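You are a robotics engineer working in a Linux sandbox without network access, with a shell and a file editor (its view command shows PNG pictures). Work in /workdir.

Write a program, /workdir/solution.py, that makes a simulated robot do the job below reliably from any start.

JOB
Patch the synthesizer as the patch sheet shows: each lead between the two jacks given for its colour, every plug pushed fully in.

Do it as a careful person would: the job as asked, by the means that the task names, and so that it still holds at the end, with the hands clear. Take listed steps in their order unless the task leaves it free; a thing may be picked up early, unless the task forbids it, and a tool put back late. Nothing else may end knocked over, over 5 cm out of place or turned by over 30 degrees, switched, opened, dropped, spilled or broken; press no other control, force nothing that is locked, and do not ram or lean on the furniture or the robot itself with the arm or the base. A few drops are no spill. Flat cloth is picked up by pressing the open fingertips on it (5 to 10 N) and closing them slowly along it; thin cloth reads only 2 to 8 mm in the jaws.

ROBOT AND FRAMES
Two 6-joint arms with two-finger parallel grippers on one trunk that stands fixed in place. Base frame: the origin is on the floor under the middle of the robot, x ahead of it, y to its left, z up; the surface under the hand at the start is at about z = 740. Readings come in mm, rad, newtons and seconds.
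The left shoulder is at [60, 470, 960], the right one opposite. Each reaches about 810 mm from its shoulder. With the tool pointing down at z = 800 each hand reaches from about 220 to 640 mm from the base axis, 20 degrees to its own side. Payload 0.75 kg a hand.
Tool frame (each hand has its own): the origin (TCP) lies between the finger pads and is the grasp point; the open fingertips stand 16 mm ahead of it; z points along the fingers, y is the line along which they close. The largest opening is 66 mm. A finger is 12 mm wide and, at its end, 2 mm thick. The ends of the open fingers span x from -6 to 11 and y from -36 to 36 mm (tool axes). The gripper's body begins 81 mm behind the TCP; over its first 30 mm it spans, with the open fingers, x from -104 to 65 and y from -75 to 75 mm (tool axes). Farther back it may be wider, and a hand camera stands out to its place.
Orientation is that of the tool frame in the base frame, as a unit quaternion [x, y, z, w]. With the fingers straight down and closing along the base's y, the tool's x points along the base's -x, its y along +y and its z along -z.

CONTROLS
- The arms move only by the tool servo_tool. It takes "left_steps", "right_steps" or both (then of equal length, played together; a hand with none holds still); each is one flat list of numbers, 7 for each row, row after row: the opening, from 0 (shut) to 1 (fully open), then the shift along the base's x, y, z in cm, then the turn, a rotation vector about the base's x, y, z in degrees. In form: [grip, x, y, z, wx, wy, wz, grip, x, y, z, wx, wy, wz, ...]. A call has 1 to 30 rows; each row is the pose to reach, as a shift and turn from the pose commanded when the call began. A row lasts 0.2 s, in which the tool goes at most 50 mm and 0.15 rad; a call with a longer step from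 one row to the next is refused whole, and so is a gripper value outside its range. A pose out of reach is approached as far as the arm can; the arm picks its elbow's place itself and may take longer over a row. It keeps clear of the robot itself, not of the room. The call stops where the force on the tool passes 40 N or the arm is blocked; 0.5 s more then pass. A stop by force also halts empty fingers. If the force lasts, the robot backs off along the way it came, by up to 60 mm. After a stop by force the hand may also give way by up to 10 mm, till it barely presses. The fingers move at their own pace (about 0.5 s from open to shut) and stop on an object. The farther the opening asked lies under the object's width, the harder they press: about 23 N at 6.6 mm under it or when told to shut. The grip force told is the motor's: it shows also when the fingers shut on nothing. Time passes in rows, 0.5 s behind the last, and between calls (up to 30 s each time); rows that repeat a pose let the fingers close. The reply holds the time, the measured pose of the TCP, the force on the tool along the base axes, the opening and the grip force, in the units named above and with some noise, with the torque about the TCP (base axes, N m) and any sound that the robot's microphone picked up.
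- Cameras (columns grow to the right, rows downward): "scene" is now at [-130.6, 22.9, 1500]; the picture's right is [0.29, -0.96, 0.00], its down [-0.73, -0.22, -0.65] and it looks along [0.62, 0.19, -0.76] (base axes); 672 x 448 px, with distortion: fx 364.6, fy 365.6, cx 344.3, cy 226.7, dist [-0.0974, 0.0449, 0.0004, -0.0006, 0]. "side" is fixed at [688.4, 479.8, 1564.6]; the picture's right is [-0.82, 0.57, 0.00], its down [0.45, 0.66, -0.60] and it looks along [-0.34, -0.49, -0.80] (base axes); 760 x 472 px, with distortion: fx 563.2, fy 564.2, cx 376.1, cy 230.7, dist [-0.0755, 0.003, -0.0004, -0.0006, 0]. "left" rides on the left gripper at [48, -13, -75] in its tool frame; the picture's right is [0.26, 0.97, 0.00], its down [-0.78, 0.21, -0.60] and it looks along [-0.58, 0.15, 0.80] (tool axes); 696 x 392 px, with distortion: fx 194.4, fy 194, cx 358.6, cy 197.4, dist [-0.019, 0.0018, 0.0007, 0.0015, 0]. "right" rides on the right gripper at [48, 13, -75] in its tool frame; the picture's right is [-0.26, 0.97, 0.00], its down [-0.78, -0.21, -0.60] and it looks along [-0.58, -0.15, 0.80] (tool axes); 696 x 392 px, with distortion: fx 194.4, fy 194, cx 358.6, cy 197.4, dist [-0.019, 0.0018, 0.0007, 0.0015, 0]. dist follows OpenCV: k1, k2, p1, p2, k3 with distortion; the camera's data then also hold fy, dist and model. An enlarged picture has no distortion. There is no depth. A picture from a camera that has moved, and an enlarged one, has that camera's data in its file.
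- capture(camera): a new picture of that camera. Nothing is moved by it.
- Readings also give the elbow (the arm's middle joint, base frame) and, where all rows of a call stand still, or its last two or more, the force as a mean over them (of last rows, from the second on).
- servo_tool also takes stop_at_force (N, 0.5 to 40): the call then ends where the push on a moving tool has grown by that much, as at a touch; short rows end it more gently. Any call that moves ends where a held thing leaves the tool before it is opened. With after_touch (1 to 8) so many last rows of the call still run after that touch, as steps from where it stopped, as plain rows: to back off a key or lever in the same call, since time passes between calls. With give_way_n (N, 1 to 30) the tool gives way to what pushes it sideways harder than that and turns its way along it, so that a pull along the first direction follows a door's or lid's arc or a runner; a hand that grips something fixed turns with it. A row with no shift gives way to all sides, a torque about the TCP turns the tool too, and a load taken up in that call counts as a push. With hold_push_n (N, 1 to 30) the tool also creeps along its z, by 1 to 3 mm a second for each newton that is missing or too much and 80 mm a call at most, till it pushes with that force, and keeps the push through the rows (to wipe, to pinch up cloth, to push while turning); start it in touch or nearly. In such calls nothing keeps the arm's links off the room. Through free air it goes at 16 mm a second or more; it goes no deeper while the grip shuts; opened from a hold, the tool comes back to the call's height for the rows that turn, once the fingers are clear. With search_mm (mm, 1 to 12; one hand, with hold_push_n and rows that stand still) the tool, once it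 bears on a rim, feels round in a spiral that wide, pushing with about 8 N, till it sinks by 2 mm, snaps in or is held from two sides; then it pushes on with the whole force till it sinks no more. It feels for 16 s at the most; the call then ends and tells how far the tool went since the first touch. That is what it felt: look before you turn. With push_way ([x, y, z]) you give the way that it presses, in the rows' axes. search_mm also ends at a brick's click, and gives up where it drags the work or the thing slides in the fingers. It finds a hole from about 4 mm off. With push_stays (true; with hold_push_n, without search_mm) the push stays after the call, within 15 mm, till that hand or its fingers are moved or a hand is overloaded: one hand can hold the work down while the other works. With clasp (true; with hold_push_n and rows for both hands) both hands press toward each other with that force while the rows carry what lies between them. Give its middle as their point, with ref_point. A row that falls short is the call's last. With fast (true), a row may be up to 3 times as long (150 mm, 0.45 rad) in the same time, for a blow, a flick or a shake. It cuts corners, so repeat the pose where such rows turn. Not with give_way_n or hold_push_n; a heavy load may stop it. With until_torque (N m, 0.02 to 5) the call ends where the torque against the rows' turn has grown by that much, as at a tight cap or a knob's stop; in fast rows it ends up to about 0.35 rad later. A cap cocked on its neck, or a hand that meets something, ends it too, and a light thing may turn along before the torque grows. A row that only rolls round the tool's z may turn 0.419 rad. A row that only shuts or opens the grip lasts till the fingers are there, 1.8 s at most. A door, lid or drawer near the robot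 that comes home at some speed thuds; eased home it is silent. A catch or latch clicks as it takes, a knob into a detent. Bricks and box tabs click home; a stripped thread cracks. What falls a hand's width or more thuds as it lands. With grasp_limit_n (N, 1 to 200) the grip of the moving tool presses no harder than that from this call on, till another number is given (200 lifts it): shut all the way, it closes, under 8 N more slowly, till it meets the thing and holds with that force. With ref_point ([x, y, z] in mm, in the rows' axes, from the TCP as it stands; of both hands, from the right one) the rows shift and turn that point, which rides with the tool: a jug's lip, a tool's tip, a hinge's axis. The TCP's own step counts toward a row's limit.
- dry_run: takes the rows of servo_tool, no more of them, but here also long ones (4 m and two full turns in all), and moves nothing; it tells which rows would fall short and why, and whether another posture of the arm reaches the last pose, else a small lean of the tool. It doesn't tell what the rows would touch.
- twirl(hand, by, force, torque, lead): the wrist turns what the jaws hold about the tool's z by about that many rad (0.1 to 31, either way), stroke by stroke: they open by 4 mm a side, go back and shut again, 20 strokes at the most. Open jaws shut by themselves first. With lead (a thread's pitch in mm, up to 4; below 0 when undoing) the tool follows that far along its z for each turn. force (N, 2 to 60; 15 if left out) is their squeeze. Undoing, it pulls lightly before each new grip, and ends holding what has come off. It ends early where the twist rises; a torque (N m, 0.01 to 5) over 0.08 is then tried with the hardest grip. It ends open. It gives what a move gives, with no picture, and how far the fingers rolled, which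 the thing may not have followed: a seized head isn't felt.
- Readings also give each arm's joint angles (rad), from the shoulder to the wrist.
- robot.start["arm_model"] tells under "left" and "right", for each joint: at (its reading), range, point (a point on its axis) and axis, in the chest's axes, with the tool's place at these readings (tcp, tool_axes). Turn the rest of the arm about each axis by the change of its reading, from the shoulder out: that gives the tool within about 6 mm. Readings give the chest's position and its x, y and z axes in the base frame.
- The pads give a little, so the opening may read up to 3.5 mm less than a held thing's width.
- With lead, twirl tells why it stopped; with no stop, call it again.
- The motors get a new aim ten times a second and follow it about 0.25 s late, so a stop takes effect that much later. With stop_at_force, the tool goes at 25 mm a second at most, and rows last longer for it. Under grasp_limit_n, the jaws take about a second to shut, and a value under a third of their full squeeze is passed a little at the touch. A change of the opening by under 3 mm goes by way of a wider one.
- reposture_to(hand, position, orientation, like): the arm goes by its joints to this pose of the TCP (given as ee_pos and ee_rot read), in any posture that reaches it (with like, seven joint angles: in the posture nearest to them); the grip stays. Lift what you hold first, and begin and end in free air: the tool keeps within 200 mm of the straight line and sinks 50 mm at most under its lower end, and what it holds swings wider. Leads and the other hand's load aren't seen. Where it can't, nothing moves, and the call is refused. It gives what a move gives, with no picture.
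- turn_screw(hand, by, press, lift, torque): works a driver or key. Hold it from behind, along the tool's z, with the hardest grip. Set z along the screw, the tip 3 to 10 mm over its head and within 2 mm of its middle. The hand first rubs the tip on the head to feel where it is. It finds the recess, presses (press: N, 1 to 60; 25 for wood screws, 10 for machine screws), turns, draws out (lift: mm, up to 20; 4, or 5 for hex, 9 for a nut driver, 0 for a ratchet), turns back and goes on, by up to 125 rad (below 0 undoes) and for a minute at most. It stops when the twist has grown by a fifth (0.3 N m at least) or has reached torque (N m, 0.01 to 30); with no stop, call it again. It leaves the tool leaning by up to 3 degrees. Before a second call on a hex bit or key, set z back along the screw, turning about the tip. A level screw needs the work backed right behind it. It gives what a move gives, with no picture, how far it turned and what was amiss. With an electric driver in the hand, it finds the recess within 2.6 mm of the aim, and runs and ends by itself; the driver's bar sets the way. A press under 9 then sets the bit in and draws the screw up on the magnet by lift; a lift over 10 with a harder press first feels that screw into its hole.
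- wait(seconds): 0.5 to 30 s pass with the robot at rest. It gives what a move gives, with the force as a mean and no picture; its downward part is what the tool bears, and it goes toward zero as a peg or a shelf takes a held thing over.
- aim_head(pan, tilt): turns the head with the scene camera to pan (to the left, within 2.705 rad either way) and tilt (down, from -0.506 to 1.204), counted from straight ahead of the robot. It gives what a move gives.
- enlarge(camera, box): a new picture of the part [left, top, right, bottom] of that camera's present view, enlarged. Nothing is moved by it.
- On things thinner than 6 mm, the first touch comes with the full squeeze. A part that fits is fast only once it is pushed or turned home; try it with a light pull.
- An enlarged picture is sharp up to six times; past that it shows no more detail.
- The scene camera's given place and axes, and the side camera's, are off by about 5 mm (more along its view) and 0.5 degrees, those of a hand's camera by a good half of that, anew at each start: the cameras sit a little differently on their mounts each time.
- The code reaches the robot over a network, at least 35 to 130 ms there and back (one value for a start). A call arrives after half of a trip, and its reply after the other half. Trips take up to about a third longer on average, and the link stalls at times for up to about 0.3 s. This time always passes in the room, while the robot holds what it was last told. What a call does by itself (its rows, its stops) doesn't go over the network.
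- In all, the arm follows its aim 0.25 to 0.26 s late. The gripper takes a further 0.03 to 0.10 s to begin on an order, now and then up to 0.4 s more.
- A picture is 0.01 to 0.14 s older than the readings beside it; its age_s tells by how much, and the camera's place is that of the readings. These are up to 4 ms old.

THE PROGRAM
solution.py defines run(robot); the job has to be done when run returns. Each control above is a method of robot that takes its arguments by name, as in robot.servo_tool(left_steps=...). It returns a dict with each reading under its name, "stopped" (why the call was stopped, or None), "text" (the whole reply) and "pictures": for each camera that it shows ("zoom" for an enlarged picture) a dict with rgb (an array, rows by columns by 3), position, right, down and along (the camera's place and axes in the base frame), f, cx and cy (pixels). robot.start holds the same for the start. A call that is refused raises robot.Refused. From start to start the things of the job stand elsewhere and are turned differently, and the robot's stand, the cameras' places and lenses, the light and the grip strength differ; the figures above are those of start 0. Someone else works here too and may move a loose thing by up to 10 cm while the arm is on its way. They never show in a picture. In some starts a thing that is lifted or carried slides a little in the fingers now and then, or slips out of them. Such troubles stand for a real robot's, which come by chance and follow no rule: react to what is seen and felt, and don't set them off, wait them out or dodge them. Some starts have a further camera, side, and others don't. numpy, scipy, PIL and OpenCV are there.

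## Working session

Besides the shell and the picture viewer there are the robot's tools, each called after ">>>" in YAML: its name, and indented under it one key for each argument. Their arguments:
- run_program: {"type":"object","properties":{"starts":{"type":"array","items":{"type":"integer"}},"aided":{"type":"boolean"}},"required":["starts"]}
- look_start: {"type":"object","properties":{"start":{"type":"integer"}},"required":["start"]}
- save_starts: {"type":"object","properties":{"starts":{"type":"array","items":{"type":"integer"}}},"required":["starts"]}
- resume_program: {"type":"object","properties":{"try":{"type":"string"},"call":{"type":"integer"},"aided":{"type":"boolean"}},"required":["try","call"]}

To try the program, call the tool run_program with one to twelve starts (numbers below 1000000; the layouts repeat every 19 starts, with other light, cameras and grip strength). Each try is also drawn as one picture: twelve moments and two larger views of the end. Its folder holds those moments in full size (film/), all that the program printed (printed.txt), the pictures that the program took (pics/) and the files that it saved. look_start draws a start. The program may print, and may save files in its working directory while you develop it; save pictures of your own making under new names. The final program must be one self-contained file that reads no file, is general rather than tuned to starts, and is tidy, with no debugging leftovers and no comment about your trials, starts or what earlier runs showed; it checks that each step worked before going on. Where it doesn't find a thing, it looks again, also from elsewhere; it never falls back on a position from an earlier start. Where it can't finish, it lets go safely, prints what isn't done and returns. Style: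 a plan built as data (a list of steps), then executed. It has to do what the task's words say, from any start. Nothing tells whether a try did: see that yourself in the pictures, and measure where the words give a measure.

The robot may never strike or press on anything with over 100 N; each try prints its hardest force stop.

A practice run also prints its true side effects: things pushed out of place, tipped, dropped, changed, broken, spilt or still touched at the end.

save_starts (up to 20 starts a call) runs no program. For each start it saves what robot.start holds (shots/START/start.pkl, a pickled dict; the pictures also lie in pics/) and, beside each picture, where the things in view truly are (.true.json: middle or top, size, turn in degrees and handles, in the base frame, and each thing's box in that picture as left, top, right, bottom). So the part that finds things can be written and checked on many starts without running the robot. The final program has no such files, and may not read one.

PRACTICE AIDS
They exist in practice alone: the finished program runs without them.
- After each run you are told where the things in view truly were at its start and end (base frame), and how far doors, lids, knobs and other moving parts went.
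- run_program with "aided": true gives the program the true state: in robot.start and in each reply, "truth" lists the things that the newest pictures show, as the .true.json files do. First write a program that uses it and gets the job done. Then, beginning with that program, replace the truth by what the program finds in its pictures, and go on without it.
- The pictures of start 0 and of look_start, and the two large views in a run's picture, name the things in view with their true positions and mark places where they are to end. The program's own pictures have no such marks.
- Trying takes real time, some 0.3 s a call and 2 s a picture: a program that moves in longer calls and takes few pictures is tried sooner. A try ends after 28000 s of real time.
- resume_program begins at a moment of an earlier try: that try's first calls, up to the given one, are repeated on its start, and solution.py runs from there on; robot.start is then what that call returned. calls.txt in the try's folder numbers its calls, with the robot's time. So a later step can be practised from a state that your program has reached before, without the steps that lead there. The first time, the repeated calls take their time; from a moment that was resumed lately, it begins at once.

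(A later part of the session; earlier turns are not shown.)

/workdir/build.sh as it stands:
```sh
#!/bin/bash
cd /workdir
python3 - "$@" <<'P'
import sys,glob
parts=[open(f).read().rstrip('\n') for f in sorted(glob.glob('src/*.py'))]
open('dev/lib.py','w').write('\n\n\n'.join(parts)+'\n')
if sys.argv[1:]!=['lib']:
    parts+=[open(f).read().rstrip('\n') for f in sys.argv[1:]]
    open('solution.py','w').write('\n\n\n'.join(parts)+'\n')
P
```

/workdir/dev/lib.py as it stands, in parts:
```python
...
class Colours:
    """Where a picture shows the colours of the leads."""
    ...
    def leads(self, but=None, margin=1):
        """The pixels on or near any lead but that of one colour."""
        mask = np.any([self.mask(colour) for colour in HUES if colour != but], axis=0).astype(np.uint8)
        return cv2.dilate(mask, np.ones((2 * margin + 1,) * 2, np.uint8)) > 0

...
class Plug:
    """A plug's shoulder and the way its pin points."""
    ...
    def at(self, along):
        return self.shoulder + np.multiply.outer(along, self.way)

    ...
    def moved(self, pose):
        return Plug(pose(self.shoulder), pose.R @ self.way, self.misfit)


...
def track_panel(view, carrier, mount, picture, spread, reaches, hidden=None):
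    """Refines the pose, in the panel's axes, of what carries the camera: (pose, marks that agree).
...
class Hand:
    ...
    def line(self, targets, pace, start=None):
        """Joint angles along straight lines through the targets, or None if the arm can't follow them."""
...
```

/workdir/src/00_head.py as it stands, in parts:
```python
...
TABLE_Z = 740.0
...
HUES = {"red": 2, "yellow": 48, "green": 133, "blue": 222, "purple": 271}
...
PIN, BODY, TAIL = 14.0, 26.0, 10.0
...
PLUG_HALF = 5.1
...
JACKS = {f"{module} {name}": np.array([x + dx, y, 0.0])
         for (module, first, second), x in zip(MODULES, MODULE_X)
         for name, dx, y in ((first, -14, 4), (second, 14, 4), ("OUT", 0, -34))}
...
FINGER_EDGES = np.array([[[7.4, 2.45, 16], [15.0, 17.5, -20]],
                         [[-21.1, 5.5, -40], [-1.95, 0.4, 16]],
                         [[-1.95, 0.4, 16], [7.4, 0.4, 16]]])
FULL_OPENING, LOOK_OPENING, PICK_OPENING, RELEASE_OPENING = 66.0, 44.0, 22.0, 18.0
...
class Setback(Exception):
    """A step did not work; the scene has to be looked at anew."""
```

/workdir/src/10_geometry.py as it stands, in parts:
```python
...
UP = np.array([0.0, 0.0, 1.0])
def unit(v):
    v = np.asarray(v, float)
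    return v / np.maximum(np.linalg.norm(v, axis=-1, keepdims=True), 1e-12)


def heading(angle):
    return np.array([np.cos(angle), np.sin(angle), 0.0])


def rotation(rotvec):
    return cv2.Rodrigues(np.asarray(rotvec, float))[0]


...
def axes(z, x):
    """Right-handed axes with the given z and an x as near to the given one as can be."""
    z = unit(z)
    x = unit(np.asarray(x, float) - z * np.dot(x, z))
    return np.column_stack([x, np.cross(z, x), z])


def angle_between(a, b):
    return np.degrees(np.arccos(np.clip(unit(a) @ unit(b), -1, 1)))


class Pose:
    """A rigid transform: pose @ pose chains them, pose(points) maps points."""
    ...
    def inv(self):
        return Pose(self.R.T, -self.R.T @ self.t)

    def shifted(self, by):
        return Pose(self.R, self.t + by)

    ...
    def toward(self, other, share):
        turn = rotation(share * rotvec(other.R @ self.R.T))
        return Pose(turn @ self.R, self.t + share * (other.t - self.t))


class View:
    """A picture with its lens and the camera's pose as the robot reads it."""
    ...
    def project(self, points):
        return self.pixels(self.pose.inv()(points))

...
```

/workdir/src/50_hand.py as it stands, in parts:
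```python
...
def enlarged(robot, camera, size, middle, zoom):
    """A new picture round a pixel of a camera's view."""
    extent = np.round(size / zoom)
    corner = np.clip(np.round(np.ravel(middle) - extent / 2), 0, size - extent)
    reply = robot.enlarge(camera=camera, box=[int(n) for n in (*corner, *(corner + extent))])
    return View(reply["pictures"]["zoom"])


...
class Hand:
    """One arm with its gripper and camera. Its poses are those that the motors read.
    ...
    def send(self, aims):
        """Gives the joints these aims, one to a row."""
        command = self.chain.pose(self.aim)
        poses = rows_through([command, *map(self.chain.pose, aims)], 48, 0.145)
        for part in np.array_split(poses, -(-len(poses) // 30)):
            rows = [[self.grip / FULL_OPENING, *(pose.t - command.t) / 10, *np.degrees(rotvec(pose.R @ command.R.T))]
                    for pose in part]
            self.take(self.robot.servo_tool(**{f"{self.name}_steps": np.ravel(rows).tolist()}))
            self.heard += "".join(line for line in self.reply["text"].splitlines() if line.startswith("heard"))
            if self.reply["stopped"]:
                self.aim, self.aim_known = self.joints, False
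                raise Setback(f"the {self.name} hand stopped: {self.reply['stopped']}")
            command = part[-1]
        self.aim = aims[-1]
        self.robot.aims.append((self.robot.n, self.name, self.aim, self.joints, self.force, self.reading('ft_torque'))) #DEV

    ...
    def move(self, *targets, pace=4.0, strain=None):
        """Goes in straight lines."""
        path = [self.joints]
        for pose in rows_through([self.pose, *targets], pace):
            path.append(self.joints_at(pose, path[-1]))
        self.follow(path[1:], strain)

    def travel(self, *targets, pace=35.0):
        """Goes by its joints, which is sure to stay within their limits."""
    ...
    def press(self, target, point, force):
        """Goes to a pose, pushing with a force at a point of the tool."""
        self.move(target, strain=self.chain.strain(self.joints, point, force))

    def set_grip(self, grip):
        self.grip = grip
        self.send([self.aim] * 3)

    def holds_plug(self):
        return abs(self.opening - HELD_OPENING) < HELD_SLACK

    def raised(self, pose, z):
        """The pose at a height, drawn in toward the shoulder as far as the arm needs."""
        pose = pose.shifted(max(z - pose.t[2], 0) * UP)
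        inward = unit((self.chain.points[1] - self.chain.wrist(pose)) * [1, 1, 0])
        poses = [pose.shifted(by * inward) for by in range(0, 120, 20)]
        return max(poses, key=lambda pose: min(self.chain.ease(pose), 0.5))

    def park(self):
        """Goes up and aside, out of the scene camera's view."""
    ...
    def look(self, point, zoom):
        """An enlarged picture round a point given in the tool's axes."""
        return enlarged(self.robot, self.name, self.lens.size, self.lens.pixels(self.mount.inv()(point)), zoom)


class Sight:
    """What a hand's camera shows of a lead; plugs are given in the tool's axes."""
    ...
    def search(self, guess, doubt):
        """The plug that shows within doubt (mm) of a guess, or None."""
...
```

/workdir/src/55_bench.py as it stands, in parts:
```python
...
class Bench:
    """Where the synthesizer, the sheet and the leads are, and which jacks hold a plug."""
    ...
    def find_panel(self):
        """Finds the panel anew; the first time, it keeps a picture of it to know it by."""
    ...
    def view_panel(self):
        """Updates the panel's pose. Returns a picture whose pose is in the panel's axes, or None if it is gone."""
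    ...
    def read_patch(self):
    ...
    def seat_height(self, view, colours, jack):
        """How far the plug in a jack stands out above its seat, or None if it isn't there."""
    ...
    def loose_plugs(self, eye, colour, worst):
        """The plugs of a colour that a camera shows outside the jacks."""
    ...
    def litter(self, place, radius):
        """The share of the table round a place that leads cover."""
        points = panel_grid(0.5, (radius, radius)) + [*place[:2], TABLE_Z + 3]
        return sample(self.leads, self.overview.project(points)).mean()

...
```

```bash
cd /workdir && python3 - <<'E'
p='/workdir/src/50_hand.py'; s=open(p).read()
s=s.replace('''"".join(line for line in self.reply["text"].splitlines() if line.startswith("heard"))''','''str(self.reply.get("heard", ""))''')
open(p,'w').write(s)
E
cat > src/60_grasp.py <<'E'
# ---------------------------------------------------------------- choosing grasps and stances

Grasp = namedtuple("Grasp", "cost held side")
Stance = namedtuple("Stance", "cost facing")

ACROSS = np.array([0.0, 1.0, 0.0])
TOWARD_CAMERA = unit([0.45, 0.0, -0.89])
GRIP_POINT, GRIP_ALONG = np.array([1.0, 0.0, 11.8]), 15.0

# A held plug's tilt from the tool's x toward its z, in degrees. At the first ones the hand can
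# plug it in while its camera sees the jack; the others only serve to lay it down elsewhere.
PLUGGING_TILTS = (35, 30, 40, 45)
MOVING_TILTS = (35, 25, 15, 5, -5, -15, 55, 180, 195, 210)


def held_plug(tilt):
    """A plug in the tool's axes, as deep between the fingertips as a table under it allows."""
    way = np.array([np.cos(np.radians(tilt)), 0, np.sin(np.radians(tilt))])
    up = np.sign(way[0]) * np.array([way[2], 0, -way[0]])
    depth = min((corner - GRIP_POINT) @ up for corner in FINGER_EDGES[2]) + PLUG_HALF
    return Plug(GRIP_POINT + depth * up + GRIP_ALONG * way, way)


def tilt_of(held):
    return np.degrees(np.arctan2(held.way[2], held.way[0]))


def grasp_pose(held, side, plug, back=0.0):
    """The tool's pose with a plug where it is to be held, closing along side; or so far back from there."""
    R = axes(plug.way, side) @ axes(held.way, ACROSS).T
    return Pose(R, plug.middle + R @ (back * TOWARD_CAMERA - held.middle))


def level_side(held, plug):
    return np.sign(held.way[0]) * unit(np.cross(plug.way - [1e-3, 0, 0], UP))


def awkwardness(hand, bench, poses, opening):
    """A cost for going to the last of these poses through the others; infinite where the hand can't."""
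    ease = np.inf
    for pose in poses[::-1]:
        ease = min(ease, hand.chain.ease(pose))
        if ease < 0.7:
            return np.inf
    clearance = min(bench.clearance(pose, opening) for pose in poses)
    return 3 / ease ** 2 + max(10 - clearance, 0) ** 2 / 25 if clearance > 0 else np.inf


def best_grasp(hand, bench, plug, tilts, rolls=None):
    """The easiest grasp of a plug, or None."""
    flat = plug.way[2] > -0.3
    best = Grasp(np.inf, None, None)
    for tilt, roll in product(tilts, rolls or ((0, -10, 10) if flat else sorted(range(-165, 181, 15), key=abs))):
        held = held_plug(tilt)
        side = rotation(np.radians(roll) * plug.way) @ level_side(held, plug)
        poses = [grasp_pose(held, side, plug, back) for back in (60, 0)]
        cost = min(abs(tilt - 35) / 7, 4 + abs(tilt - 35) / 50) + (side[2] / (0.12 if flat else 0.5)) ** 2
        if cost < best.cost and poses[0].R[2, 2] < -0.3:
            cost += awkwardness(hand, bench, poses, PICK_OPENING)
            best = min(best, Grasp(cost, held, side), key=lambda grasp: grasp.cost)
    return best if best.held else None


def upright(held, tip):
    """The tool's pose, facing along x, with its plug pointing down and the plug's tip at a place."""
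    R = axes(-UP, [1, 0, 0]) @ axes(held.way, UP).T
    return Pose(R, tip - R @ held.tip)


def jack_axes(jack, facing):
    return Pose(rotation(facing * UP), JACKS[jack])


def best_stance(hand, bench, held, jack):
    """The easiest way to face a jack with a held plug, as an angle in the panel's axes; or None."""
    if not 22 < tilt_of(held) < 54:
        return None
    stances = []
    for aside in range(-70, 71, 5):
        frame = bench.panel @ jack_axes(jack, np.radians(90 + aside))
        poses = [frame @ upright(held, tip) for tip in (HOVER, -PIN * UP)]
        cost = (aside / 35) ** 2 + awkwardness(hand, bench, poses, RELEASE_OPENING)
        stances.append(Stance(cost, np.radians(90 + aside)))
    return min(stances) if min(stances).cost < np.inf else None


def best_resting_place(hand, bench, held, takers, anchor):
    """The pose in which to lay a held plug down so that one of the takers can grasp it for plugging, or None.

    anchor is where the lead's other end is plugged in, if it is.
    """
    best = (np.inf, None)
    for x, y, angle in product(range(260, 421, 40), range(-300, 301, 50), np.radians(range(0, 360, 45))):
        plug = Plug([x, y, TABLE_Z + PLUG_HALF], heading(angle))
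        cost = 40 * bench.litter(plug.middle, 35) + 15 * bench.litter(plug.at(-110), 60)
        if anchor is None:
            cost += max(bench.panel.inv()(plug.at(np.array([0, -200])))[:, 1].max() + 140, 0) / 15
        else:
            away = (plug.shoulder - anchor) * [1, 1, 0]
            plug = Plug(plug.shoulder + 6 * UP, plug.way - 0.8 * UP)
            cost += ((np.linalg.norm(away) - 125) / 20) ** 2 + (angle_between(away, heading(angle)) / 20) ** 2
        if cost < min(best[0], 15):
            pose = grasp_pose(held, level_side(held, plug), plug).shifted(3 * UP)
            cost += awkwardness(hand, bench, [pose.shifted(80 * UP), pose], PICK_OPENING)
            if cost < best[0]:
                grasps = [best_grasp(taker, bench, plug, [35], [0] if anchor is None else [0, -30, 30]) for taker in takers]
                cost += 2 * min((grasp.cost for grasp in grasps if grasp), default=np.inf)
                best = min(best, (cost, pose), key=lambda place: place[0])
    return best[1]
E
cat > src/65_pick.py <<'E'
# ---------------------------------------------------------------- picking a plug up

def pick(hand, bench, colour, plug, grasp, tilts):
    """Grasps a plug under the hand camera's eye and lifts it. Returns it in the tool's axes."""
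    hover = grasp_pose(grasp.held, grasp.side, plug, 60)
    hand.grip = LOOK_OPENING
    hand.travel(hand.raised(hover, hover.t[2] + 90), hover)
    guess = plug.moved(hand.pose.inv())
    seen = Sight(hand, colour, guess.middle, 2.2).search(guess, 30)
    if seen is None:
        raise Setback(f"the {colour} plug is not where it was")
    found = seen.moved(hand.pose)
    log(' found', found.at(-11), describe(found), round(found.misfit, 2), truth(colour)) #DEV

    if angle_between(found.way, plug.way) > 8:
        way = found.way * [1, 1, found.way[2] < -0.2]
        rise = max(PLUG_HALF, -(PIN + BODY / 2) * way[2]) - max(PLUG_HALF, -(PIN + BODY / 2) * plug.way[2])
        turned = Plug(plug.middle + rise * UP + way * BODY / 2, way)
        grasp = best_grasp(hand, bench, turned, tilts) or best_grasp(hand, bench, turned, MOVING_TILTS)
        if grasp is None:
            raise Setback(f"the {hand.name} hand has no room at the {colour} plug")
        log(' regrasp', round(tilt_of(grasp.held)), grasp.side, round(grasp.cost, 1)) #DEV
        hand.travel(grasp_pose(grasp.held, grasp.side, found, 45), pace=15)

    hand.grip = PICK_OPENING
    for back, limits in ((20, [5, 3.0, 6]), (0, [2.0, 3.0, 2.8])):
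        for _ in range(4):
            hand.move(*([grasp_pose(grasp.held, grasp.side, found, 13)] if back == 0 and _ == 0 else []),
                      grasp_pose(grasp.held, grasp.side, found, back), pace=4 + back / 4)
            guess = found.moved(hand.pose.inv())
            seen = Sight(hand, colour, guess.middle, 3).plug(guess)
            if seen is None:
                raise Setback(f"the {colour} plug went out of sight")
            found = seen.moved(hand.pose)
            miss = (seen.middle + back * TOWARD_CAMERA - grasp.held.middle) @ axes(grasp.held.way, ACROSS)
            aside, deep, along = np.abs(miss)
            log(' back', back, 'miss', miss, 'tilt', round(tilt_of(seen), 1), round(np.degrees(seen.way[1]), 1), 'fit', round(seen.misfit, 2), 'F', hand.force) #DEV
            touching = back == 0 and hand.force[2] > 7
            if np.all(np.array([along, aside, deep * (not touching)]) < limits) and angle_between(seen.way, grasp.held.way) < 9:
                break
    if hand.force[2] > 10:
        hand.move(hand.pose.shifted(0.5 * UP), strain=0)

    hand.set_grip(0)
    log(' closed', hand.opening, hand.force) #DEV
    if not hand.holds_plug():
        raise Setback(f"the fingers did not close on the {colour} plug alone")
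    hand.move(hand.pose.shifted(12 * UP), hand.raised(hand.pose, hand.pose.t[2] + 50), pace=10)
    return check_held(hand, colour, Plug(seen.shoulder * [1, 0, 1], seen.way * [1, 0, 1]))


def check_held(hand, colour, held, sight=None):
    """The held plug as the hand's camera shows it now."""
    if not hand.holds_plug():
        raise Setback(f"the {colour} plug slipped out of the fingers")
    seen = (sight or Sight(hand, colour, held.middle, 3)).plug(held)
    if seen is None:
        raise Setback(f"the {colour} plug does not show between the fingers")
    log(' held', seen.at(-GRIP_ALONG) - GRIP_POINT, 'tip', seen.tip, 'tilt', round(tilt_of(seen), 1), round(np.degrees(seen.way[1]), 1), 'fit', round(seen.misfit, 2), 'w', hand.opening) #DEV
    return seen
E
cat > src/70_insert.py <<'E'
# ---------------------------------------------------------------- plugging in

class Insertion:
    """Brings a held plug into a jack. Places are in the jack's axes: x the way the hand faces, z up."""

    def __init__(self, hand, bench, colour, jack, held, facing):
        self.hand, self.bench, self.colour, self.jack, self.held = hand, bench, colour, jack, held
        self.on_panel = jack_axes(jack, facing)
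        self.frame = bench.panel @ self.on_panel

    def pose(self, tip):
        return self.frame @ upright(self.held, np.array(tip, float))

    def tip(self):
        return self.frame.inv()(self.hand.pose(self.held.tip))

    def sight(self, reaches):
        """Sees the plug and the panel in one picture, which ties the jack to the arm's readings."""
        hand = self.hand
        sight = Sight(hand, self.colour, self.held.at(0), 2)
        self.held = check_held(hand, self.colour, self.held, sight)
        tool, agree = track_panel(sight.view, self.on_panel @ self.frame.inv() @ hand.pose, hand.mount,
                                  self.bench.picture, np.array([8, 8, 8, 4, 4, 4.0]), reaches,
                                  sight.fingers | sight.colours.leads(margin=2))
        before = self.tip() #DEV
        if agree < 12:
            log(' agree', agree) #DEV
            return False
        self.frame = hand.pose @ tool.inv() @ self.on_panel
        log(' agree', agree, 'tip', before, '->', self.tip(), truth(self.colour)) #DEV
        return True

    def line_up(self):
        for aside in (0, 12, -12):
            if aside:
                self.hand.move(self.pose(HOVER + [0, aside, 8]))
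            if self.sight((64, 20, 6, 3)):
                break
        else:
            raise Setback("the hand's camera does not find the panel")
        for _ in range(3):
            if not 20 < tilt_of(self.held) < 56:
                raise Setback(f"the {self.colour} plug turned in the fingers")
            self.hand.move(self.pose([0, 0, 7]))
            if self.sight((20, 6, 3)) and np.linalg.norm(self.tip() - 7 * UP) < 4:
                return
        raise Setback(f"the {self.colour} plug does not come to rest over its jack")

    def feel(self):
        """Lowers the tip and, if it meets the panel, slides it about till it drops in. Returns whether it did."""
        hand, down = self.hand, -self.frame.R[:, 2]
        for height in (4.0, 2.5, 1.5):
            hand.move(self.pose([0, 0, height]))
            log('  lower', self.tip(), hand.force) #DEV
        lead = -0.5 * self.tip()[:2]
        hand.press(self.pose([*lead, -2.0]), self.held.tip, 0.5 * down)
        log('  touch', self.tip(), hand.force) #DEV
        corners = np.array([[0, 0], [-2.4, 0], [3.2, 0], [3.2, 1.3], [-3.2, 1.3], [-3.2, -1.3], [3.2, -1.3]])
        places = [corners[0]] + [place for a, b in zip(corners, corners[1:])
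                                 for place in np.linspace(a, b, int(np.linalg.norm(b - a) / 0.8 + 0.5), endpoint=False)]
        for aimed, place in zip([corners[0], *places], places):
            tip = self.tip()
            if tip[2] < -3.2:
                return True
            lead = np.clip(lead + 0.6 * (aimed - tip[:2]), -4, 4)
            hand.press(self.pose([*(place + lead), tip[2] - 1]), self.held.tip, 2.0 * down)
            log('  feel', place, self.tip(), hand.force) #DEV
        return False

    def push(self):
        """Pushes harder and harder till the plug snaps home. Returns whether it did."""
        hand, down = self.hand, -self.frame.R[:, 2]
        hand.heard, middle = "", self.tip()[:2]
        for force in (2, 7, 11, 15, 19, 23, 27):
            hand.press(self.pose([*middle, np.clip(self.tip()[2] - 2, -PIN - 1, -8)]), self.held.tip, force * down)
            log('  push', force, self.tip(), hand.force, hand.heard) #DEV
            if "snap" in hand.heard:
                break
        home = "snap" in hand.heard or self.tip()[2] < 1 - PIN
        if home:
            hand.press(self.pose([*middle, self.tip()[2] - 1]), self.held.tip, 10 * down)
            log('  seat', self.tip(), hand.force, hand.heard) #DEV
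        hand.press(hand.pose, self.held.tip, down)
        log('  relax', self.tip(), hand.force, hand.heard) #DEV
        return home

    def run(self):
        for _ in range(3):
            self.line_up()
            if self.feel():
                if not self.push():
                    raise Setback(f"the {self.colour} plug does not go home")
                return
            self.hand.move(self.pose([0, 0, 10]), self.pose(HOVER))
        raise Setback(f"the {self.colour} plug does not find its jack")
E
cat > src/80_job.py <<'E'
# ---------------------------------------------------------------- the job

Choice = namedtuple("Choice", "cost hand plug grasp jack")
Step = namedtuple("Step", "colour jacks ends")


class Patcher:
    def __init__(self, robot):
        self.robot = robot
        self.hands = [Hand(robot, name) for name in ("left", "right")]
        self.bench = Bench(robot)

    def let_go(self, hand):
        """Opens the fingers a little and draws them off whatever they are at."""
        if hand.grip < RELEASE_OPENING:
            hand.set_grip(RELEASE_OPENING)
        if np.linalg.norm(hand.pose.t - hand.rest.t) > 30:
            away = hand.pose.shifted(-45 * hand.pose.R[:, 2])
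            hand.move(hand.raised(away, away.t[2]), pace=10)
        hand.park()

    def review(self):
        """Looks at the panel and forgets the plugs that are not in their jacks."""
        bench = self.bench
        view = bench.view_panel()
        if view is None:
            bench.find_panel()
            view = bench.view_panel()
        colours = Colours(view.rgb)
        for jack in list(bench.seated):
            if bench.seat_height(view, colours, jack) is None:
                log('GONE', jack) #DEV
                del bench.seated[jack]

    def choose(self, step, plugs):
        """The best plug, hand and jack to go on with; without a jack if the plug must first be laid elsewhere."""
        bench = self.bench
        jacks = [jack for jack in step.jacks if jack not in bench.seated]
        stances = {(hand, jack): best_stance(hand, bench, held_plug(35), jack) for hand, jack in product(self.hands, jacks)}
        log(' stances', {(h.name, j): (round(s.cost, 1), round(np.degrees(s.facing) - 90)) for (h, j), s in stances.items() if s}) #DEV
        choices = []
        for hand, (plug, crowding) in product(self.hands, plugs):
            grasp = best_grasp(hand, bench, plug, PLUGGING_TILTS)
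            choices += [Choice(30 * crowding + grasp.cost + stances[hand, jack].cost, hand, plug, grasp, jack)
                        for jack in jacks if grasp and stances[hand, jack]]
            grasp = best_grasp(hand, bench, plug, MOVING_TILTS)
            if grasp:
                choices.append(Choice(30 * crowding + grasp.cost + 15, hand, plug, grasp, None))
        if not choices:
            raise Setback(f"no {step.colour} plug can be grasped")
        takers = [hand for hand in self.hands if any(stances[hand, jack] for jack in jacks)]
        return min(choices, key=lambda choice: choice.cost), takers

    def hoisted(self, hand):
        """The pose, in front of the synthesizer, at which a lead hangs free from the hand."""
        x = np.clip(hand.pose.t[0], 290, self.bench.panel.t[0] - 140)
        return hand.raised(Pose(hand.pose.R, [x, *hand.pose.t[1:]]), TABLE_Z + 310)

    def lay_down(self, hand, held, takers, anchor):
        pose = best_resting_place(hand, self.bench, held, takers, anchor)
        if pose is None:
            raise Setback("there is no place to lay the plug")
        log(' lay down', pose(held.middle), describe(held.moved(pose))) #DEV
        way = pose.R @ held.way
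        path = [hand.raised(pose, TABLE_Z + 90)]
        if anchor is None:
            path = [self.hoisted(hand), hand.raised(pose.shifted(-150 * way), TABLE_Z + 300), *path]
        hand.travel(*path, pace=20)
        hand.move(pose, pace=10)

    def plug_in(self, step):
        bench = self.bench
        plugs = bench.loose_plugs(bench.head, step.colour, 0.65)
        log(' truth', truth(step.colour)) #DEV
        (_, hand, plug, grasp, jack), takers = self.choose(step, plugs)
        log(' choice', hand.name, plug.at(-11), describe(plug), 'tilt', round(tilt_of(grasp.held)), grasp.side, round(grasp.cost, 1), jack, [round(float(p.crowding), 2) for p in plugs]) #DEV
        anchor = next((bench.panel(JACKS[jack]) for jack in step.jacks if jack in bench.seated), None)
        held = pick(hand, bench, step.colour, plug, grasp, PLUGGING_TILTS if jack else MOVING_TILTS)
        stance = jack and best_stance(hand, bench, held, jack)
        if not stance:
            self.lay_down(hand, held, takers, anchor)
            return
        insertion = Insertion(hand, bench, step.colour, jack, held, stance.facing)
        hover, near = insertion.pose(HOVER), insertion.pose(HOVER + [-35, 0, 15])
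        if anchor is None:
            between = np.mean([JACKS[jack][0] for jack in step.jacks])
            landing = bench.panel([np.clip(between, JACKS[jack][0] - 50, JACKS[jack][0] + 50), -170, 0])
            over = hand.raised(Pose(hover.R, landing), TABLE_Z + 300)
            path = [self.hoisted(hand), over, over, over, over.shifted(-70 * UP)]
        else:
            path = [hand.raised(hand.pose.toward(near, 0.3), near.t[2])]
        hand.travel(*path, near, hover, pace=20)
        insertion.run()
        bench.seated[jack] = step.colour

    def done(self, step):
        return sum(jack in self.bench.seated for jack in step.jacks) >= step.ends

    def carry_out(self, step):
        for _ in range(4):
            if self.done(step):
                return
            log('STEP', step) #DEV
            try:
                self.plug_in(step)
            except Setback as setback:
                log('SETBACK', setback, truth(step.colour)) #DEV
                snapshot(self) #DEV
            for hand in self.hands:
                self.let_go(hand)
            self.review()


def make_plan(patch):
    """The steps in order: leads by their outputs from left to right, so that no plug bars the way to a later jack."""
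    order = sorted(patch, key=lambda colour: min(JACKS[jack][0] for jack in patch[colour]))
    return [Step(colour, patch[colour], ends) for colour in order for ends in (1, 2)]


def run(robot):
    patcher = Patcher(robot)
    for hand in patcher.hands:
        hand.park()
    patcher.bench.find_panel()
    plan = make_plan(patcher.bench.read_patch())
    for step in plan:
        patcher.carry_out(step)
    print([step for step in plan if not patcher.done(step)])
E
python3 - <<'E'
p='/workdir/src/60_grasp.py'; s=open(p).read()
s=s.replace("GRIP_POINT, GRIP_ALONG =","HOVER = np.array([-10.0, 0.0, 24.0])\nGRIP_POINT, GRIP_ALONG =")
open(p,'w').write(s)
E
cat > dev/wrap.py <<'E'
import pickle, time as _time, traceback
np.set_printoptions(precision=1,suppress=True,linewidth=200,legacy='1.25') if np.__version__>='2' else np.set_printoptions(precision=1,suppress=True,linewidth=200)
_out=open('out.txt','w'); _R=[]
def log(*a): print(_R[0].n,*a,file=_out,flush=True)
class Logged:
    def __init__(s,r): s.r=r; s.start=r.start; s.n=0; s.log=[]; s.truth={}; s.aims=[]
    def __getattr__(s,name):
        f=getattr(s.r,name)
        if name=='Refused': return f
        def g(**k):
            s.n+=1; r=f(**k)
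            for c,p in r['pictures'].items():
                cv2.imwrite(f'c{s.n:03d}.jpg',p['rgb'][...,::-1],[cv2.IMWRITE_JPEG_QUALITY,90])
            for c in HUES:
                ts=[t for t in r.get('truth') or [] if t['name']==c+' plug']
                if ts and r['pictures']: s.truth[c]=ts
            s.log.append((s.n,name,k,{a:b for a,b in r.items() if a!='pictures'}))
            extra=[l for l in r['text'].split('\n') if not l.startswith(('left_','right_','time','chest','head','left joints','right joints','taken','stops so far')) and 'times; it has' not in l]
            if extra: log('   ',name,extra)
            return r
        return g
    def save(s): pickle.dump(s.log,open('log.pkl','wb')); pickle.dump(s.aims,open('aims.pkl','wb'))
def truth(c): return ' '.join(f"T{np.array(t['centre']).astype(int)}h{(t['yaw']+270)%360-180:.0f}d{90-t['tilt']}" for t in _R[0].truth.get(c,[]))
def describe(p): return f"h{np.degrees(np.arctan2(p.way[1],p.way[0])):.0f}d{-np.degrees(np.arcsin(p.way[2])):.0f}"
def snapshot(p):
    r=_R[0]
    if 'side' in r.start['pictures']:
        v=View(r.start['pictures']['side']); enlarged(r,'side',v.size,v.project(p.bench.panel([0,-80,0])),1.8)
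    else: p.bench.head.look(p.bench.panel([0,-80,0]),700)
_run=run
def run(robot):
    robot=Logged(robot); _R.append(robot); t=_time.time()
    try: _run(robot)
    except Exception: log(traceback.format_exc()); raise
    finally: log('END real',round(_time.time()-t),'cpu',round(_time.process_time())); robot.save()
E
./build.sh dev/wrap.py
```

```text
(no output)
```

>>> run_program:
  starts: [0]
  aided: true

```text
start 0: the program crashed; ended at 324 s after 254 calls; force stops 0; side effects: sy blue lead is still touched; picture: runs/018_start0/film.png
truly, at the start (base frame, mm): red patch lead middle [397.0, 198.0, 742.0]; red plug middle [401.0, 282.0, 745.0], turned -1.0 degrees; red plug middle [445.0, 281.0, 745.0], turned -1.0 degrees; blue patch lead middle [336.0, 240.0, 742.0]; blue plug middle [303.0, 328.0, 745.0], turned 7.0 degrees; blue plug middle [347.0, 333.0, 745.0], turned 7.0 degrees; yellow patch lead middle [279.0, 49.0, 742.0]; yellow plug middle [309.0, -40.0, 745.0], turned -175.0 degrees; yellow plug middle [265.0, -44.0, 745.0], turned -175.0 degrees; green patch lead middle [546.0, -183.0, 742.0]; green plug middle [482.0, -253.0, 745.0], turned 124.0 degrees; green plug middle [458.0, -216.0, 745.0], turned 124.0 degrees; purple patch lead middle [361.0, -114.0, 742.0]; purple plug middle [369.0, -208.0, 745.0], turned 172.0 degrees; purple plug middle [326.0, -201.0, 745.0], turned 172.0 degrees; lfo knob middle [542.0, 141.0, 799.0], turned to 135.0 degrees (shut 0.0, open 270.0)
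truly, at the end (base frame, mm): red patch lead middle [397.0, 198.0, 742.0]; red plug middle [401.0, 282.0, 745.0], turned -1.0 degrees; red plug middle [445.0, 281.0, 745.0], turned -1.0 degrees; blue patch lead middle [463.0, 52.0, 879.0]; blue plug middle [462.0, 135.0, 803.0], turned 84.0 degrees; blue plug middle [509.0, -41.0, 803.0], turned -33.0 degrees; yellow patch lead middle [279.0, 49.0, 742.0]; yellow plug middle [309.0, -40.0, 745.0], turned -175.0 degrees; yellow plug middle [265.0, -44.0, 745.0], turned -175.0 degrees; green patch lead middle [546.0, -183.0, 742.0]; green plug middle [482.0, -253.0, 745.0], turned 124.0 degrees; green plug middle [458.0, -216.0, 745.0], turned 124.0 degrees; purple patch lead middle [498.0, 123.0, 869.0]; purple plug middle [460.0, 192.0, 804.0], turned 180.0 degrees; purple plug middle [506.0, 41.0, 803.0], turned 115.0 degrees; filter knob middle [551.0, -27.0, 799.0], turned to 135.0 degrees (shut 0.0, open 270.0)
truly, parts that move: lfo knob turns from 0 (shut) to 270 (open) degrees: 135 at the start, 135 to 135 on the way, 135 at the end; brown mailer left inner wall turns from 90 (shut) to 0 (open) degrees: 0 at the start, 0 to 0 on the way, 0 at the end; envelope knob turns from 0 (shut) to 270 (open) degrees: 135 at the start, 135 to 135 on the way, 135 at the end; clock knob turns from 0 (shut) to 270 (open) degrees: 135 at the start, 135 to 135 on the way, 135 at the end; filter knob turns from 0 (shut) to 270 (open) degrees: 135 at the start, 135 to 135 on the way, 135 at the end
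Traceback (most recent call last):
  File "solution.py", line 1521, in run
    try: _run(robot)
         ~~~~^^^^^^^
  File "solution.py", line 1485, in run
    patcher.carry_out(step)
    ~~~~~~~~~~~~~~~~~^^^^^^
  File "solution.py", line 1468, in carry_out
    self.let_go(hand)
    ~~~~~~~~~~~^^^^^^
  File "solution.py", line 1378, in let_go
    hand.park()
    ~~~~~~~~~^^
  File "solution.py", line 858, in park
    self.travel(self.raised(self.pose, TABLE_Z + 190), self.rest, pace=45)
    ~~~~~~~~~~~^^^^^^^^^^^^^^^^^^^^^^^^^^^^^^^^^^^^^^^^^^^^^^^^^^^^^^^^^^^
  File "solution.py", line 835, in travel
    self.follow(path[1:])
    ~~~~~~~~~~~^^^^^^^^^^
  File "solution.py", line 807, in follow
    self.send(aims + aims[-1:])
    ~~~~~~~~~^^^^^^^^^^^^^^^^^^
  File "solution.py", line 793, in send
    raise Setback(f"the {self.name} hand stopped: {self.reply['stopped']}")
<run_path>.Setback: the left hand stopped: stopped in row 5 (left hand): the arm was blocked; the commanded pose is now the measured one
```

```bash
cd /workdir; head -c 9000 runs/018_start0/out.txt; tail -3 runs/018_start0/out.txt
```

```text
8   panel agree 42 [ 0.6 -1.1 -1.2]
9 STEP Step(colour='purple', jacks=('ENV GATE', 'CLOCK OUT'), ends=1)
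11   cand [ 316.  -210.   744.9] h-98d0 0.21
11   cand [ 359.6 -216.8  744.9] h-98d0 0.22
11  truth T[ 369 -208  745]h-98d0 T[ 326 -201  745]h-98d0
11  stances {('left', 'ENV GATE'): (0.5, -10), ('left', 'CLOCK OUT'): (0.2, 5), ('right', 'ENV GATE'): (0.9, 15)}
11  choice right [ 316.  -210.   744.9] h-98d0 tilt 35 [-1.   0.1  0. ] 0.4 ENV GATE [0.0, 0.0]
13    search [(0.17, 3, 11), (0.16, 2, 11), (0.17, 8, 12)]
13  found [ 319.2 -199.4  742.4] h-100d0 0.16 T[ 369 -208  745]h-98d0 T[ 326 -201  745]h-98d0
15  back 20 miss [-1.9 -2.3 -0.2] tilt 37.1 -0.3 fit 0.1 F [-1.8 -3.4  2. ]
17  back 0 miss [-1.4  1.9  0.1] tilt 33.6 -0.1 fit 0.12 F [0.  3.3 7.8]
18  closed 9.9 [-3.   1.2 10. ]
20  held [-0.5 -0.3  0.7] tip [25.3 -0.2 27.6] tilt 31.3 0.2 fit 0.13 w 9.9
23  held [-0.9 -0.2  1.3] tip [24.3 -0.4 29.1] tilt 33.5 -0.3 fit 0.18 w 9.9
23  agree 83 tip [-6.1 -1.8 21.3] -> [-19.1  -0.3  21.2] T[393 109 757]h-34d40 T[485  35 838]h-156d87
25  held [-0.8 -0.4  1. ] tip [24.6 -0.5 28.4] tilt 32.7 -0.2 fit 0.16 w 9.9
25  agree 72 tip [-1.3 -1.   7.1] -> [-1.6 -1.9  6.9] T[393 109 757]h-34d41 T[504  38 824]h-158d89
26   lower [-0.7 -0.7  3.8] [-2.8 -3.6  1.8]
27   lower [ 0.1 -0.3  2.1] [-2.1 -2.5  1.6]
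28   lower [0.9 0.2 2.1] [-1.3 -2.1  1.3]
29   touch [-0.4  0.5 -1.2] [ 0.4 -0.2  2.9]
30   feel [0. 0.] [-0.1 -0.5 -2. ] [1.6 1.5 4.1]
31   feel [0. 0.] [ 0.3 -0.4 -3. ] [ 0.4 -1.6  3.3]
32   feel [-0.8  0. ] [ 0.5 -0.7 -3.2] [ 5.9  7.7 -0.1]
33   push 2 [ 0.4 -0.6 -4.5] [1.7 3.7 3.7] 
34   push 7 [ 0.1 -0.8 -8.1] [2.3 3.7 5.6] 
35   push 11 [ -0.1  -0.7 -11.8] [2.9 4.3 8. ] 
36     servo_tool ['heard: snap']
36   push 15 [  0.2  -0.5 -14.3] [-2.6 -3.1 18. ] snap
37   seat [  0.3  -0.6 -14.1] [-1.8 -2.2 14.2] snap
38   relax [  0.2  -0.7 -14.1] [-4.  -6.7  3.8] snap
42   panel agree 93 [-0.1  1.1 -1.2]
42   seat ENV GATE [-0.1  0.  -0.9] 0.46
42 STEP Step(colour='purple', jacks=('ENV GATE', 'CLOCK OUT'), ends=2)
44   cand [538.9 151.4 796.7] h1d6 0.84
45   cand [384.3 100.7 756.1] h-174d35 0.2
45   cand [419.  109.6 797. ] h-168d-6 0.83
45  truth T[393 109 757]h-34d41 T[505  41 803]h-156d89
45  stances {('left', 'CLOCK OUT'): (0.2, 5)}
45  choice left [384.3 100.7 756.1] h-174d35 tilt 35 [-0.1  1.   0. ] 0.3 CLOCK OUT [0.0]
47    search [(0.16, 2, 8), (0.16, 7, 9), (0.16, 9, 10)]
47  found [391.8 105.1 755.9] h-172d36 0.16 T[393 109 757]h-34d41 T[505  41 803]h-156d89
49  back 20 miss [-0.7 -1.  -3.4] tilt 36.2 -0.2 fit 0.13 F [-2.5  3.5  1. ]
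51  back 0 miss [ 1.1 -0.7 -0.8] tilt 36.5 0.2 fit 0.11 F [-2.6  2.3  1. ]
52  closed 9.7 [-2.6  3.7  0.8]
54  held [-2.3  1.   7.7] tip [26.   1.5 29.4] tilt 20.0 1.1 fit 0.29 w 9.7
54  lay down [390.2  50.  762.2] h180d39
60   panel agree 89 [-0.1  1.1 -1.2]
60   seat ENV GATE [-0.   0.  -0.9] 0.46
60 STEP Step(colour='purple', jacks=('ENV GATE', 'CLOCK OUT'), ends=2)
63   cand [382.1  44.4 767.8] h-134d62 0.21
63  truth T[398  53 757]h-79d42 T[505  41 803]h-156d89
63  stances {('left', 'CLOCK OUT'): (0.2, 5)}
63  choice left [382.1  44.4 767.8] h-134d62 tilt 35 [-0.5  0.8 -0.1] 0.5 CLOCK OUT [0.0]
65    search [(0.21, 13, 28), (0.26, 19, 24), (0.27, 22, 26), (0.54, 22, 129), (0.57, 3, 161), (0.55, 20, 136)]
65  found [398.7  55.2 748.4] h-147d51 0.21 T[398  53 757]h-79d42 T[505  41 803]h-156d89
65  regrasp 35 [-0.4  0.9 -0.2] 0.4
68  back 20 miss [-4.7 -6.4 -5.6] tilt 28.6 -3.2 fit 0.16 F [-3.4  2.2  1.2]
70  back 20 miss [-0.3 -1.  -0.2] tilt 32.0 -0.1 fit 0.15 F [ 0.9 -0.6 -0.8]
72  back 0 miss [-2.6 -0.  -1.6] tilt 33.9 -0.8 fit 0.21 F [-1.6  2.4  1.4]
73  closed 9.8 [-2.9  2.1  1.6]
75  held [-1.7  0.4  0.1] tip [24.3 -0.4 26.7] tilt 30.7 -1.4 fit 0.3 w 9.8
77  held [-1.5  0.4 -0.8] tip [23.4  0.2 27.3] tilt 34.3 -0.3 fit 0.18 w 9.7
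77  agree 51 tip [-7.1  0.2 22.3] -> [-11.3 -13.5  27.7] T[447 176 845]h-86d86 T[505  41 803]h-156d89
79  held [-1.8  0.3 -0.3] tip [22.3  0.2 29.1] tilt 37.3 -0.2 fit 0.16 w 9.7
79  agree 44 tip [1.2 0.6 5.3] -> [0.9 1.5 4.8] T[457 193 822]h-83d89 T[505  41 803]h-156d89
80   lower [-1.3  0.5  0.7] [-0.3 -0.3 -1.9]
81   lower [-0.5 -0.5  2.7] [-0.3 -0.4 -2. ]
82   lower [ 0.6 -1.7  2.6] [-1.4  0.4  0.3]
83   touch [ 1.1 -0.4 -0.4] [ 1.5 -2.4  3.6]
84   feel [0. 0.] [ 1.1 -0.1 -0.4] [ 5.4 -3.7  2.8]
85   feel [0. 0.] [ 0.1  0.6 -0.1] [ 2.7 -2.9  1. ]
86   feel [-0.8  0. ] [-0.2  1.   0. ] [ 2.9 -2.2 -0.9]
87   feel [-1.6  0. ] [-2.2  1.5 -0.2] [ 2.4 -1.9 -0.7]
88   feel [-2.4  0. ] [-3.9  0.4  0.1] [-1.1  3.1  2.1]
89   feel [-1.6  0. ] [-3.2 -0.8 -0.3] [-3.4  3.2  5.1]
90   feel [-0.8  0. ] [-1.1 -1.6 -0.2] [-4.5  2.3  4.9]
91   feel [0. 0.] [ 0.2 -1.7 -0.2] [-1.3 -1.9  5. ]
92   feel [0.8 0. ] [ 0.3 -0.5 -0.2] [ 1.  -3.8  0.1]
93   feel [1.6 0. ] [ 0.5 -0.2 -0.3] [ 0.6 -3.8  0.1]
94   feel [2.4 0. ] [ 2.4  0.9 -0.2] [-1.7  0.1  0.7]
95   feel [3.2 0. ] [ 3.8  0.3 -1.3] [-1.9  1.2  3.2]
96   feel [3.2 0.7] [ 3.6 -0.4 -2.1] [-2.  -0.4  2.3]
97   feel [3.2 1.3] [ 3.9 -0.3 -2.8] [ 1.5 -4.2  0.9]
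98   feel [2.4 1.3] [ 3.6 -0.  -2.6] [ 6.  -8.4 -2.8]
99   feel [1.6 1.3] [ 3.   0.9 -0.7] [ 3.9 -4.7 -0.9]
100   feel [0.8 1.3] [-0.7  5.2  0.1] [ 2.1 -3.7 -0.7]
101   feel [0.  1.3] [-0.6  3.9  0. ] [-2.   2.8  2.2]
102   feel [-0.8  1.3] [ 0.4  2.5 -0.1] [-2.1  4.1  4.1]
103   feel [-1.6  1.3] [ 0.3  2.4 -0.3] [1.9 2.3 4.7]
104   feel [-2.4  1.3] [ 0.2  2.4 -0.2] [ 6.  -1.3  4. ]
105   feel [-3.2  1.3] [-2.2  1.5 -0.1] [ 3.6 -1.7  3.7]
106   feel [-3.2  0.4] [-2.7  1.6 -0.1] [0.8 1.8 2.2]
107   feel [-3.2 -0.4] [-3.3 -0.4 -0.1] [-1.9  3.7  6.9]
108   feel [-3.2 -1.3] [-3.7 -1.8 -0.2] [-1.2  3.7  5. ]
109   feel [-2.4 -1.3] [-3.5 -3.2 -0.4] [ 2.7 -0.4  5.7]
110   feel [-1.6 -1.3] [-3.5 -3.2 -0.3] [ 0.  -2.4  3.2]
111   feel [-0.8 -1.3] [-3.5 -3.3 -0.1] [-0.7 -2.3  2.7]
112   feel [ 0.  -1.3] [-1.3 -2.6 -0.1] [ 0.  -2.1  0.9]
113   feel [ 0.8 -1.3] [ 0.6 -1.  -0.2] [-0.1 -1.1  3.3]
114   feel [ 1.6 -1.3] [ 1.5 -1.  -0.2] [0.  0.7 4.2]
115   feel [ 2.4 -1.3] [ 3.8 -0.4 -3. ] [-0.5  1.2  2. ]
117  held [-1.7  0.3 -0.2] tip [22.8  0.3 28.5] tilt 35.8 -0.1 fit 0.21 w 9.7
117  agree 48 tip [-11.   -0.3  23.7] -> [-10.2   1.1  23.4] T[448 191 841]h-84d86 T[505  41 803]h-156d90
119  held [-1.8  0.4 -0.1] tip [21.9  0.6 29.7] tilt 38.4 0.3 fit 0.18 w 9.7
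119  agree 51 tip [1.5 1.7 6.1] -> [1.  0.5 6. ] T[457 192 823]h-84d88 T[505  41 803]h-156d90
120   lower [-0.7  0.6  1.6] [-0.6  0.8 -3. ]
121   lower [ 0.1 -0.4  2.8] [ 0.2 -1.8 -2.2]
122   lower [ 0.5 -1.2  3.3] [ 1.  -2.3 -1.9]
123   touch [ 0.  -0.2 -0.6] [-1.5 -0.7  7.1]
124   feel [0. 0.] [ 0.2 -0.2 -0.6] [-3.6  0.2  6.7]
125   feel [0. 0.] [ 0.  -0.2 -0.6] [-2.6  1.4  6.2]
126   feel [-0.8  0. ] [ 0.  -0.2 -0.6] [-1.2  1.4  7.3]
127   feel [-1.6  0. ] [-0.1  0.  -0.7] [ 2.9 -1.6  7.7]
128   feel [-2.4  0. ] [-0.2  0.2 -0.5] [ 4.6 -3.1  5.5]
129   feel [-1.6  0. ] [-1.7  0.8 -0.6] [ 3.6 -2.6  1.5]
130   feel [-0.8  0. ] [-1.8  1.  -0.7] [0.4 1.7 5.5]
131   feel [0. 0.] [-1.8  0.9 -0.6] [-2.1  2.2  5.6]
132   feel [0.8 0. ] [-0.8 -0.5 -0.5] [-3.4  3.3  5.3]
133   feel [1.6 0. ] [ 1.2 -1.5 -0.7] [-3.5  3.1  6.3]
134   feel [2.4 0. ] [ 3.8  0.  -1.9] [ 0.3 -0.3  2. ]
135   feel [3.2 0. ] [ 4.1  0.2 -2.4] [ 4.9 -3.   2.7]
136   feel [3.2 0.7] [ 4.1  0.1 -2.5] [ 5.5 -2.5  5.2]
137   feel [3.2 1.3] [ 3.5  0.3 -2.6] [ 6.2 -2.9  1. ]
138   feel [2.4 1.3] [ 3.1  0.3 -2.1] [ 7.4 -4.9 -1.7]
139   feel [1.6 1.3] [ 1.7  1.  -1.5] [ 5.  -4.8 -1.1]
140   feel [0.8 1.3] [ 0.   2.3 -0.4] [ 3.7 -1.5  0.2]
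141   feel [0.  1.3] [-0.4  3.  -0.5] [ 3.5 -1.9  3.8]
142   feel [-0.8  1.3] [-0.5  3.  -0.3] [2.1 1.5 3.4]
143   feel [-1.6  1.3] [-0.6  3.  -0.4] [1.2 3.1 3.2]
144   feel [-2.4  1.3] [-1.3  2.5 -0.4] [0.5 2.5 4.5]
145   feel [-3.2  1.3] [-2.9  0.6 -0.5] [1.2 2.1 5.5]
146   feel [-3.2  0.4] [-3.1  0.7 -0.5] [0.9 4.  4.5]
147   feel [-3.2 -0.4] [-4.2 -0.1 -0.7] [0.6 3.  3.7]
148   feel [-3.2 -1.3] [-4.1 -0.2 -0.8] [-1.8  4.9  6.3]
149   feel [-2.4 -1.3] [-3.6 -2.3 -0.7] [-3.4  5.2  8.1]
150   feel [-1.6 -1.3] [-3.1 -2.9 -0.7] [-3.7  4.   6.8]
151   feel [-0.8 -1.3] [-1.3 -3.7 -0.6] [-4.2  3.1  7.1]
152   feel [ 0.  -1.3] [-1.1 -3.9 -0.8] [-2.  -2.4  7. ]
153   feel [ 0.8 -1.3] [-0.7 -3.  -0.6] [ 0.3 -3.3  5.8]
154   feel [ 1.6 -1.3] [-0.3 -2.8 -0.9] [-2.3 -3.1  7.7]
155   feel [ 2.4 -1.3] [ 0.4 -2.7 -1.2] [-4.3 -3.4 10. ]
157  held [-1.6  0.4 -0.6] tip [23.1  0.2 27.8] tilt 34.9 -0.5 fit 0.19 w 9.8
157  agree 48 tip [-10.3  -0.8  24.5] -> [-9.6  0.5 24.3] T[450 191 842]h-88d89 T[506  41 803]h-155d90
159  held [-1.7  0.4 -0.7] tip [22.9  0.  27.9] tilt 35.3 -0.7 fit 0.18 w 9.8
159  agree 52 tip [-1.   0.3  6.4] -> [-1.4 -1.1  6.8] T[456 191 824]h-89d87 T[506  41 803]h-155d90
160   lower [-0.9  0.9  2. ] [-2.2  2.   0.8]
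161   lower [-0.6  0.5  2.2] [-2.2  2.1  1.2]
162   lower [0.1 0.6 1.1] [-1.2  1.7  1.6]
163   touch [ 0.6 -0.2 -1.6] [-0.9  1.4  1.7]
164   feel [0. 0.] [ 0.9 -0.7 -1.7] [0.5 0.3 3.3]
165   feel [0. 0.] [ 0.8  0.2 -2.1] [ <run_path>.Setback: the left hand stopped: stopped in row 5 (left hand): the arm was blocked; the commanded pose is now the measured one

254 END real 802 cpu 25
```

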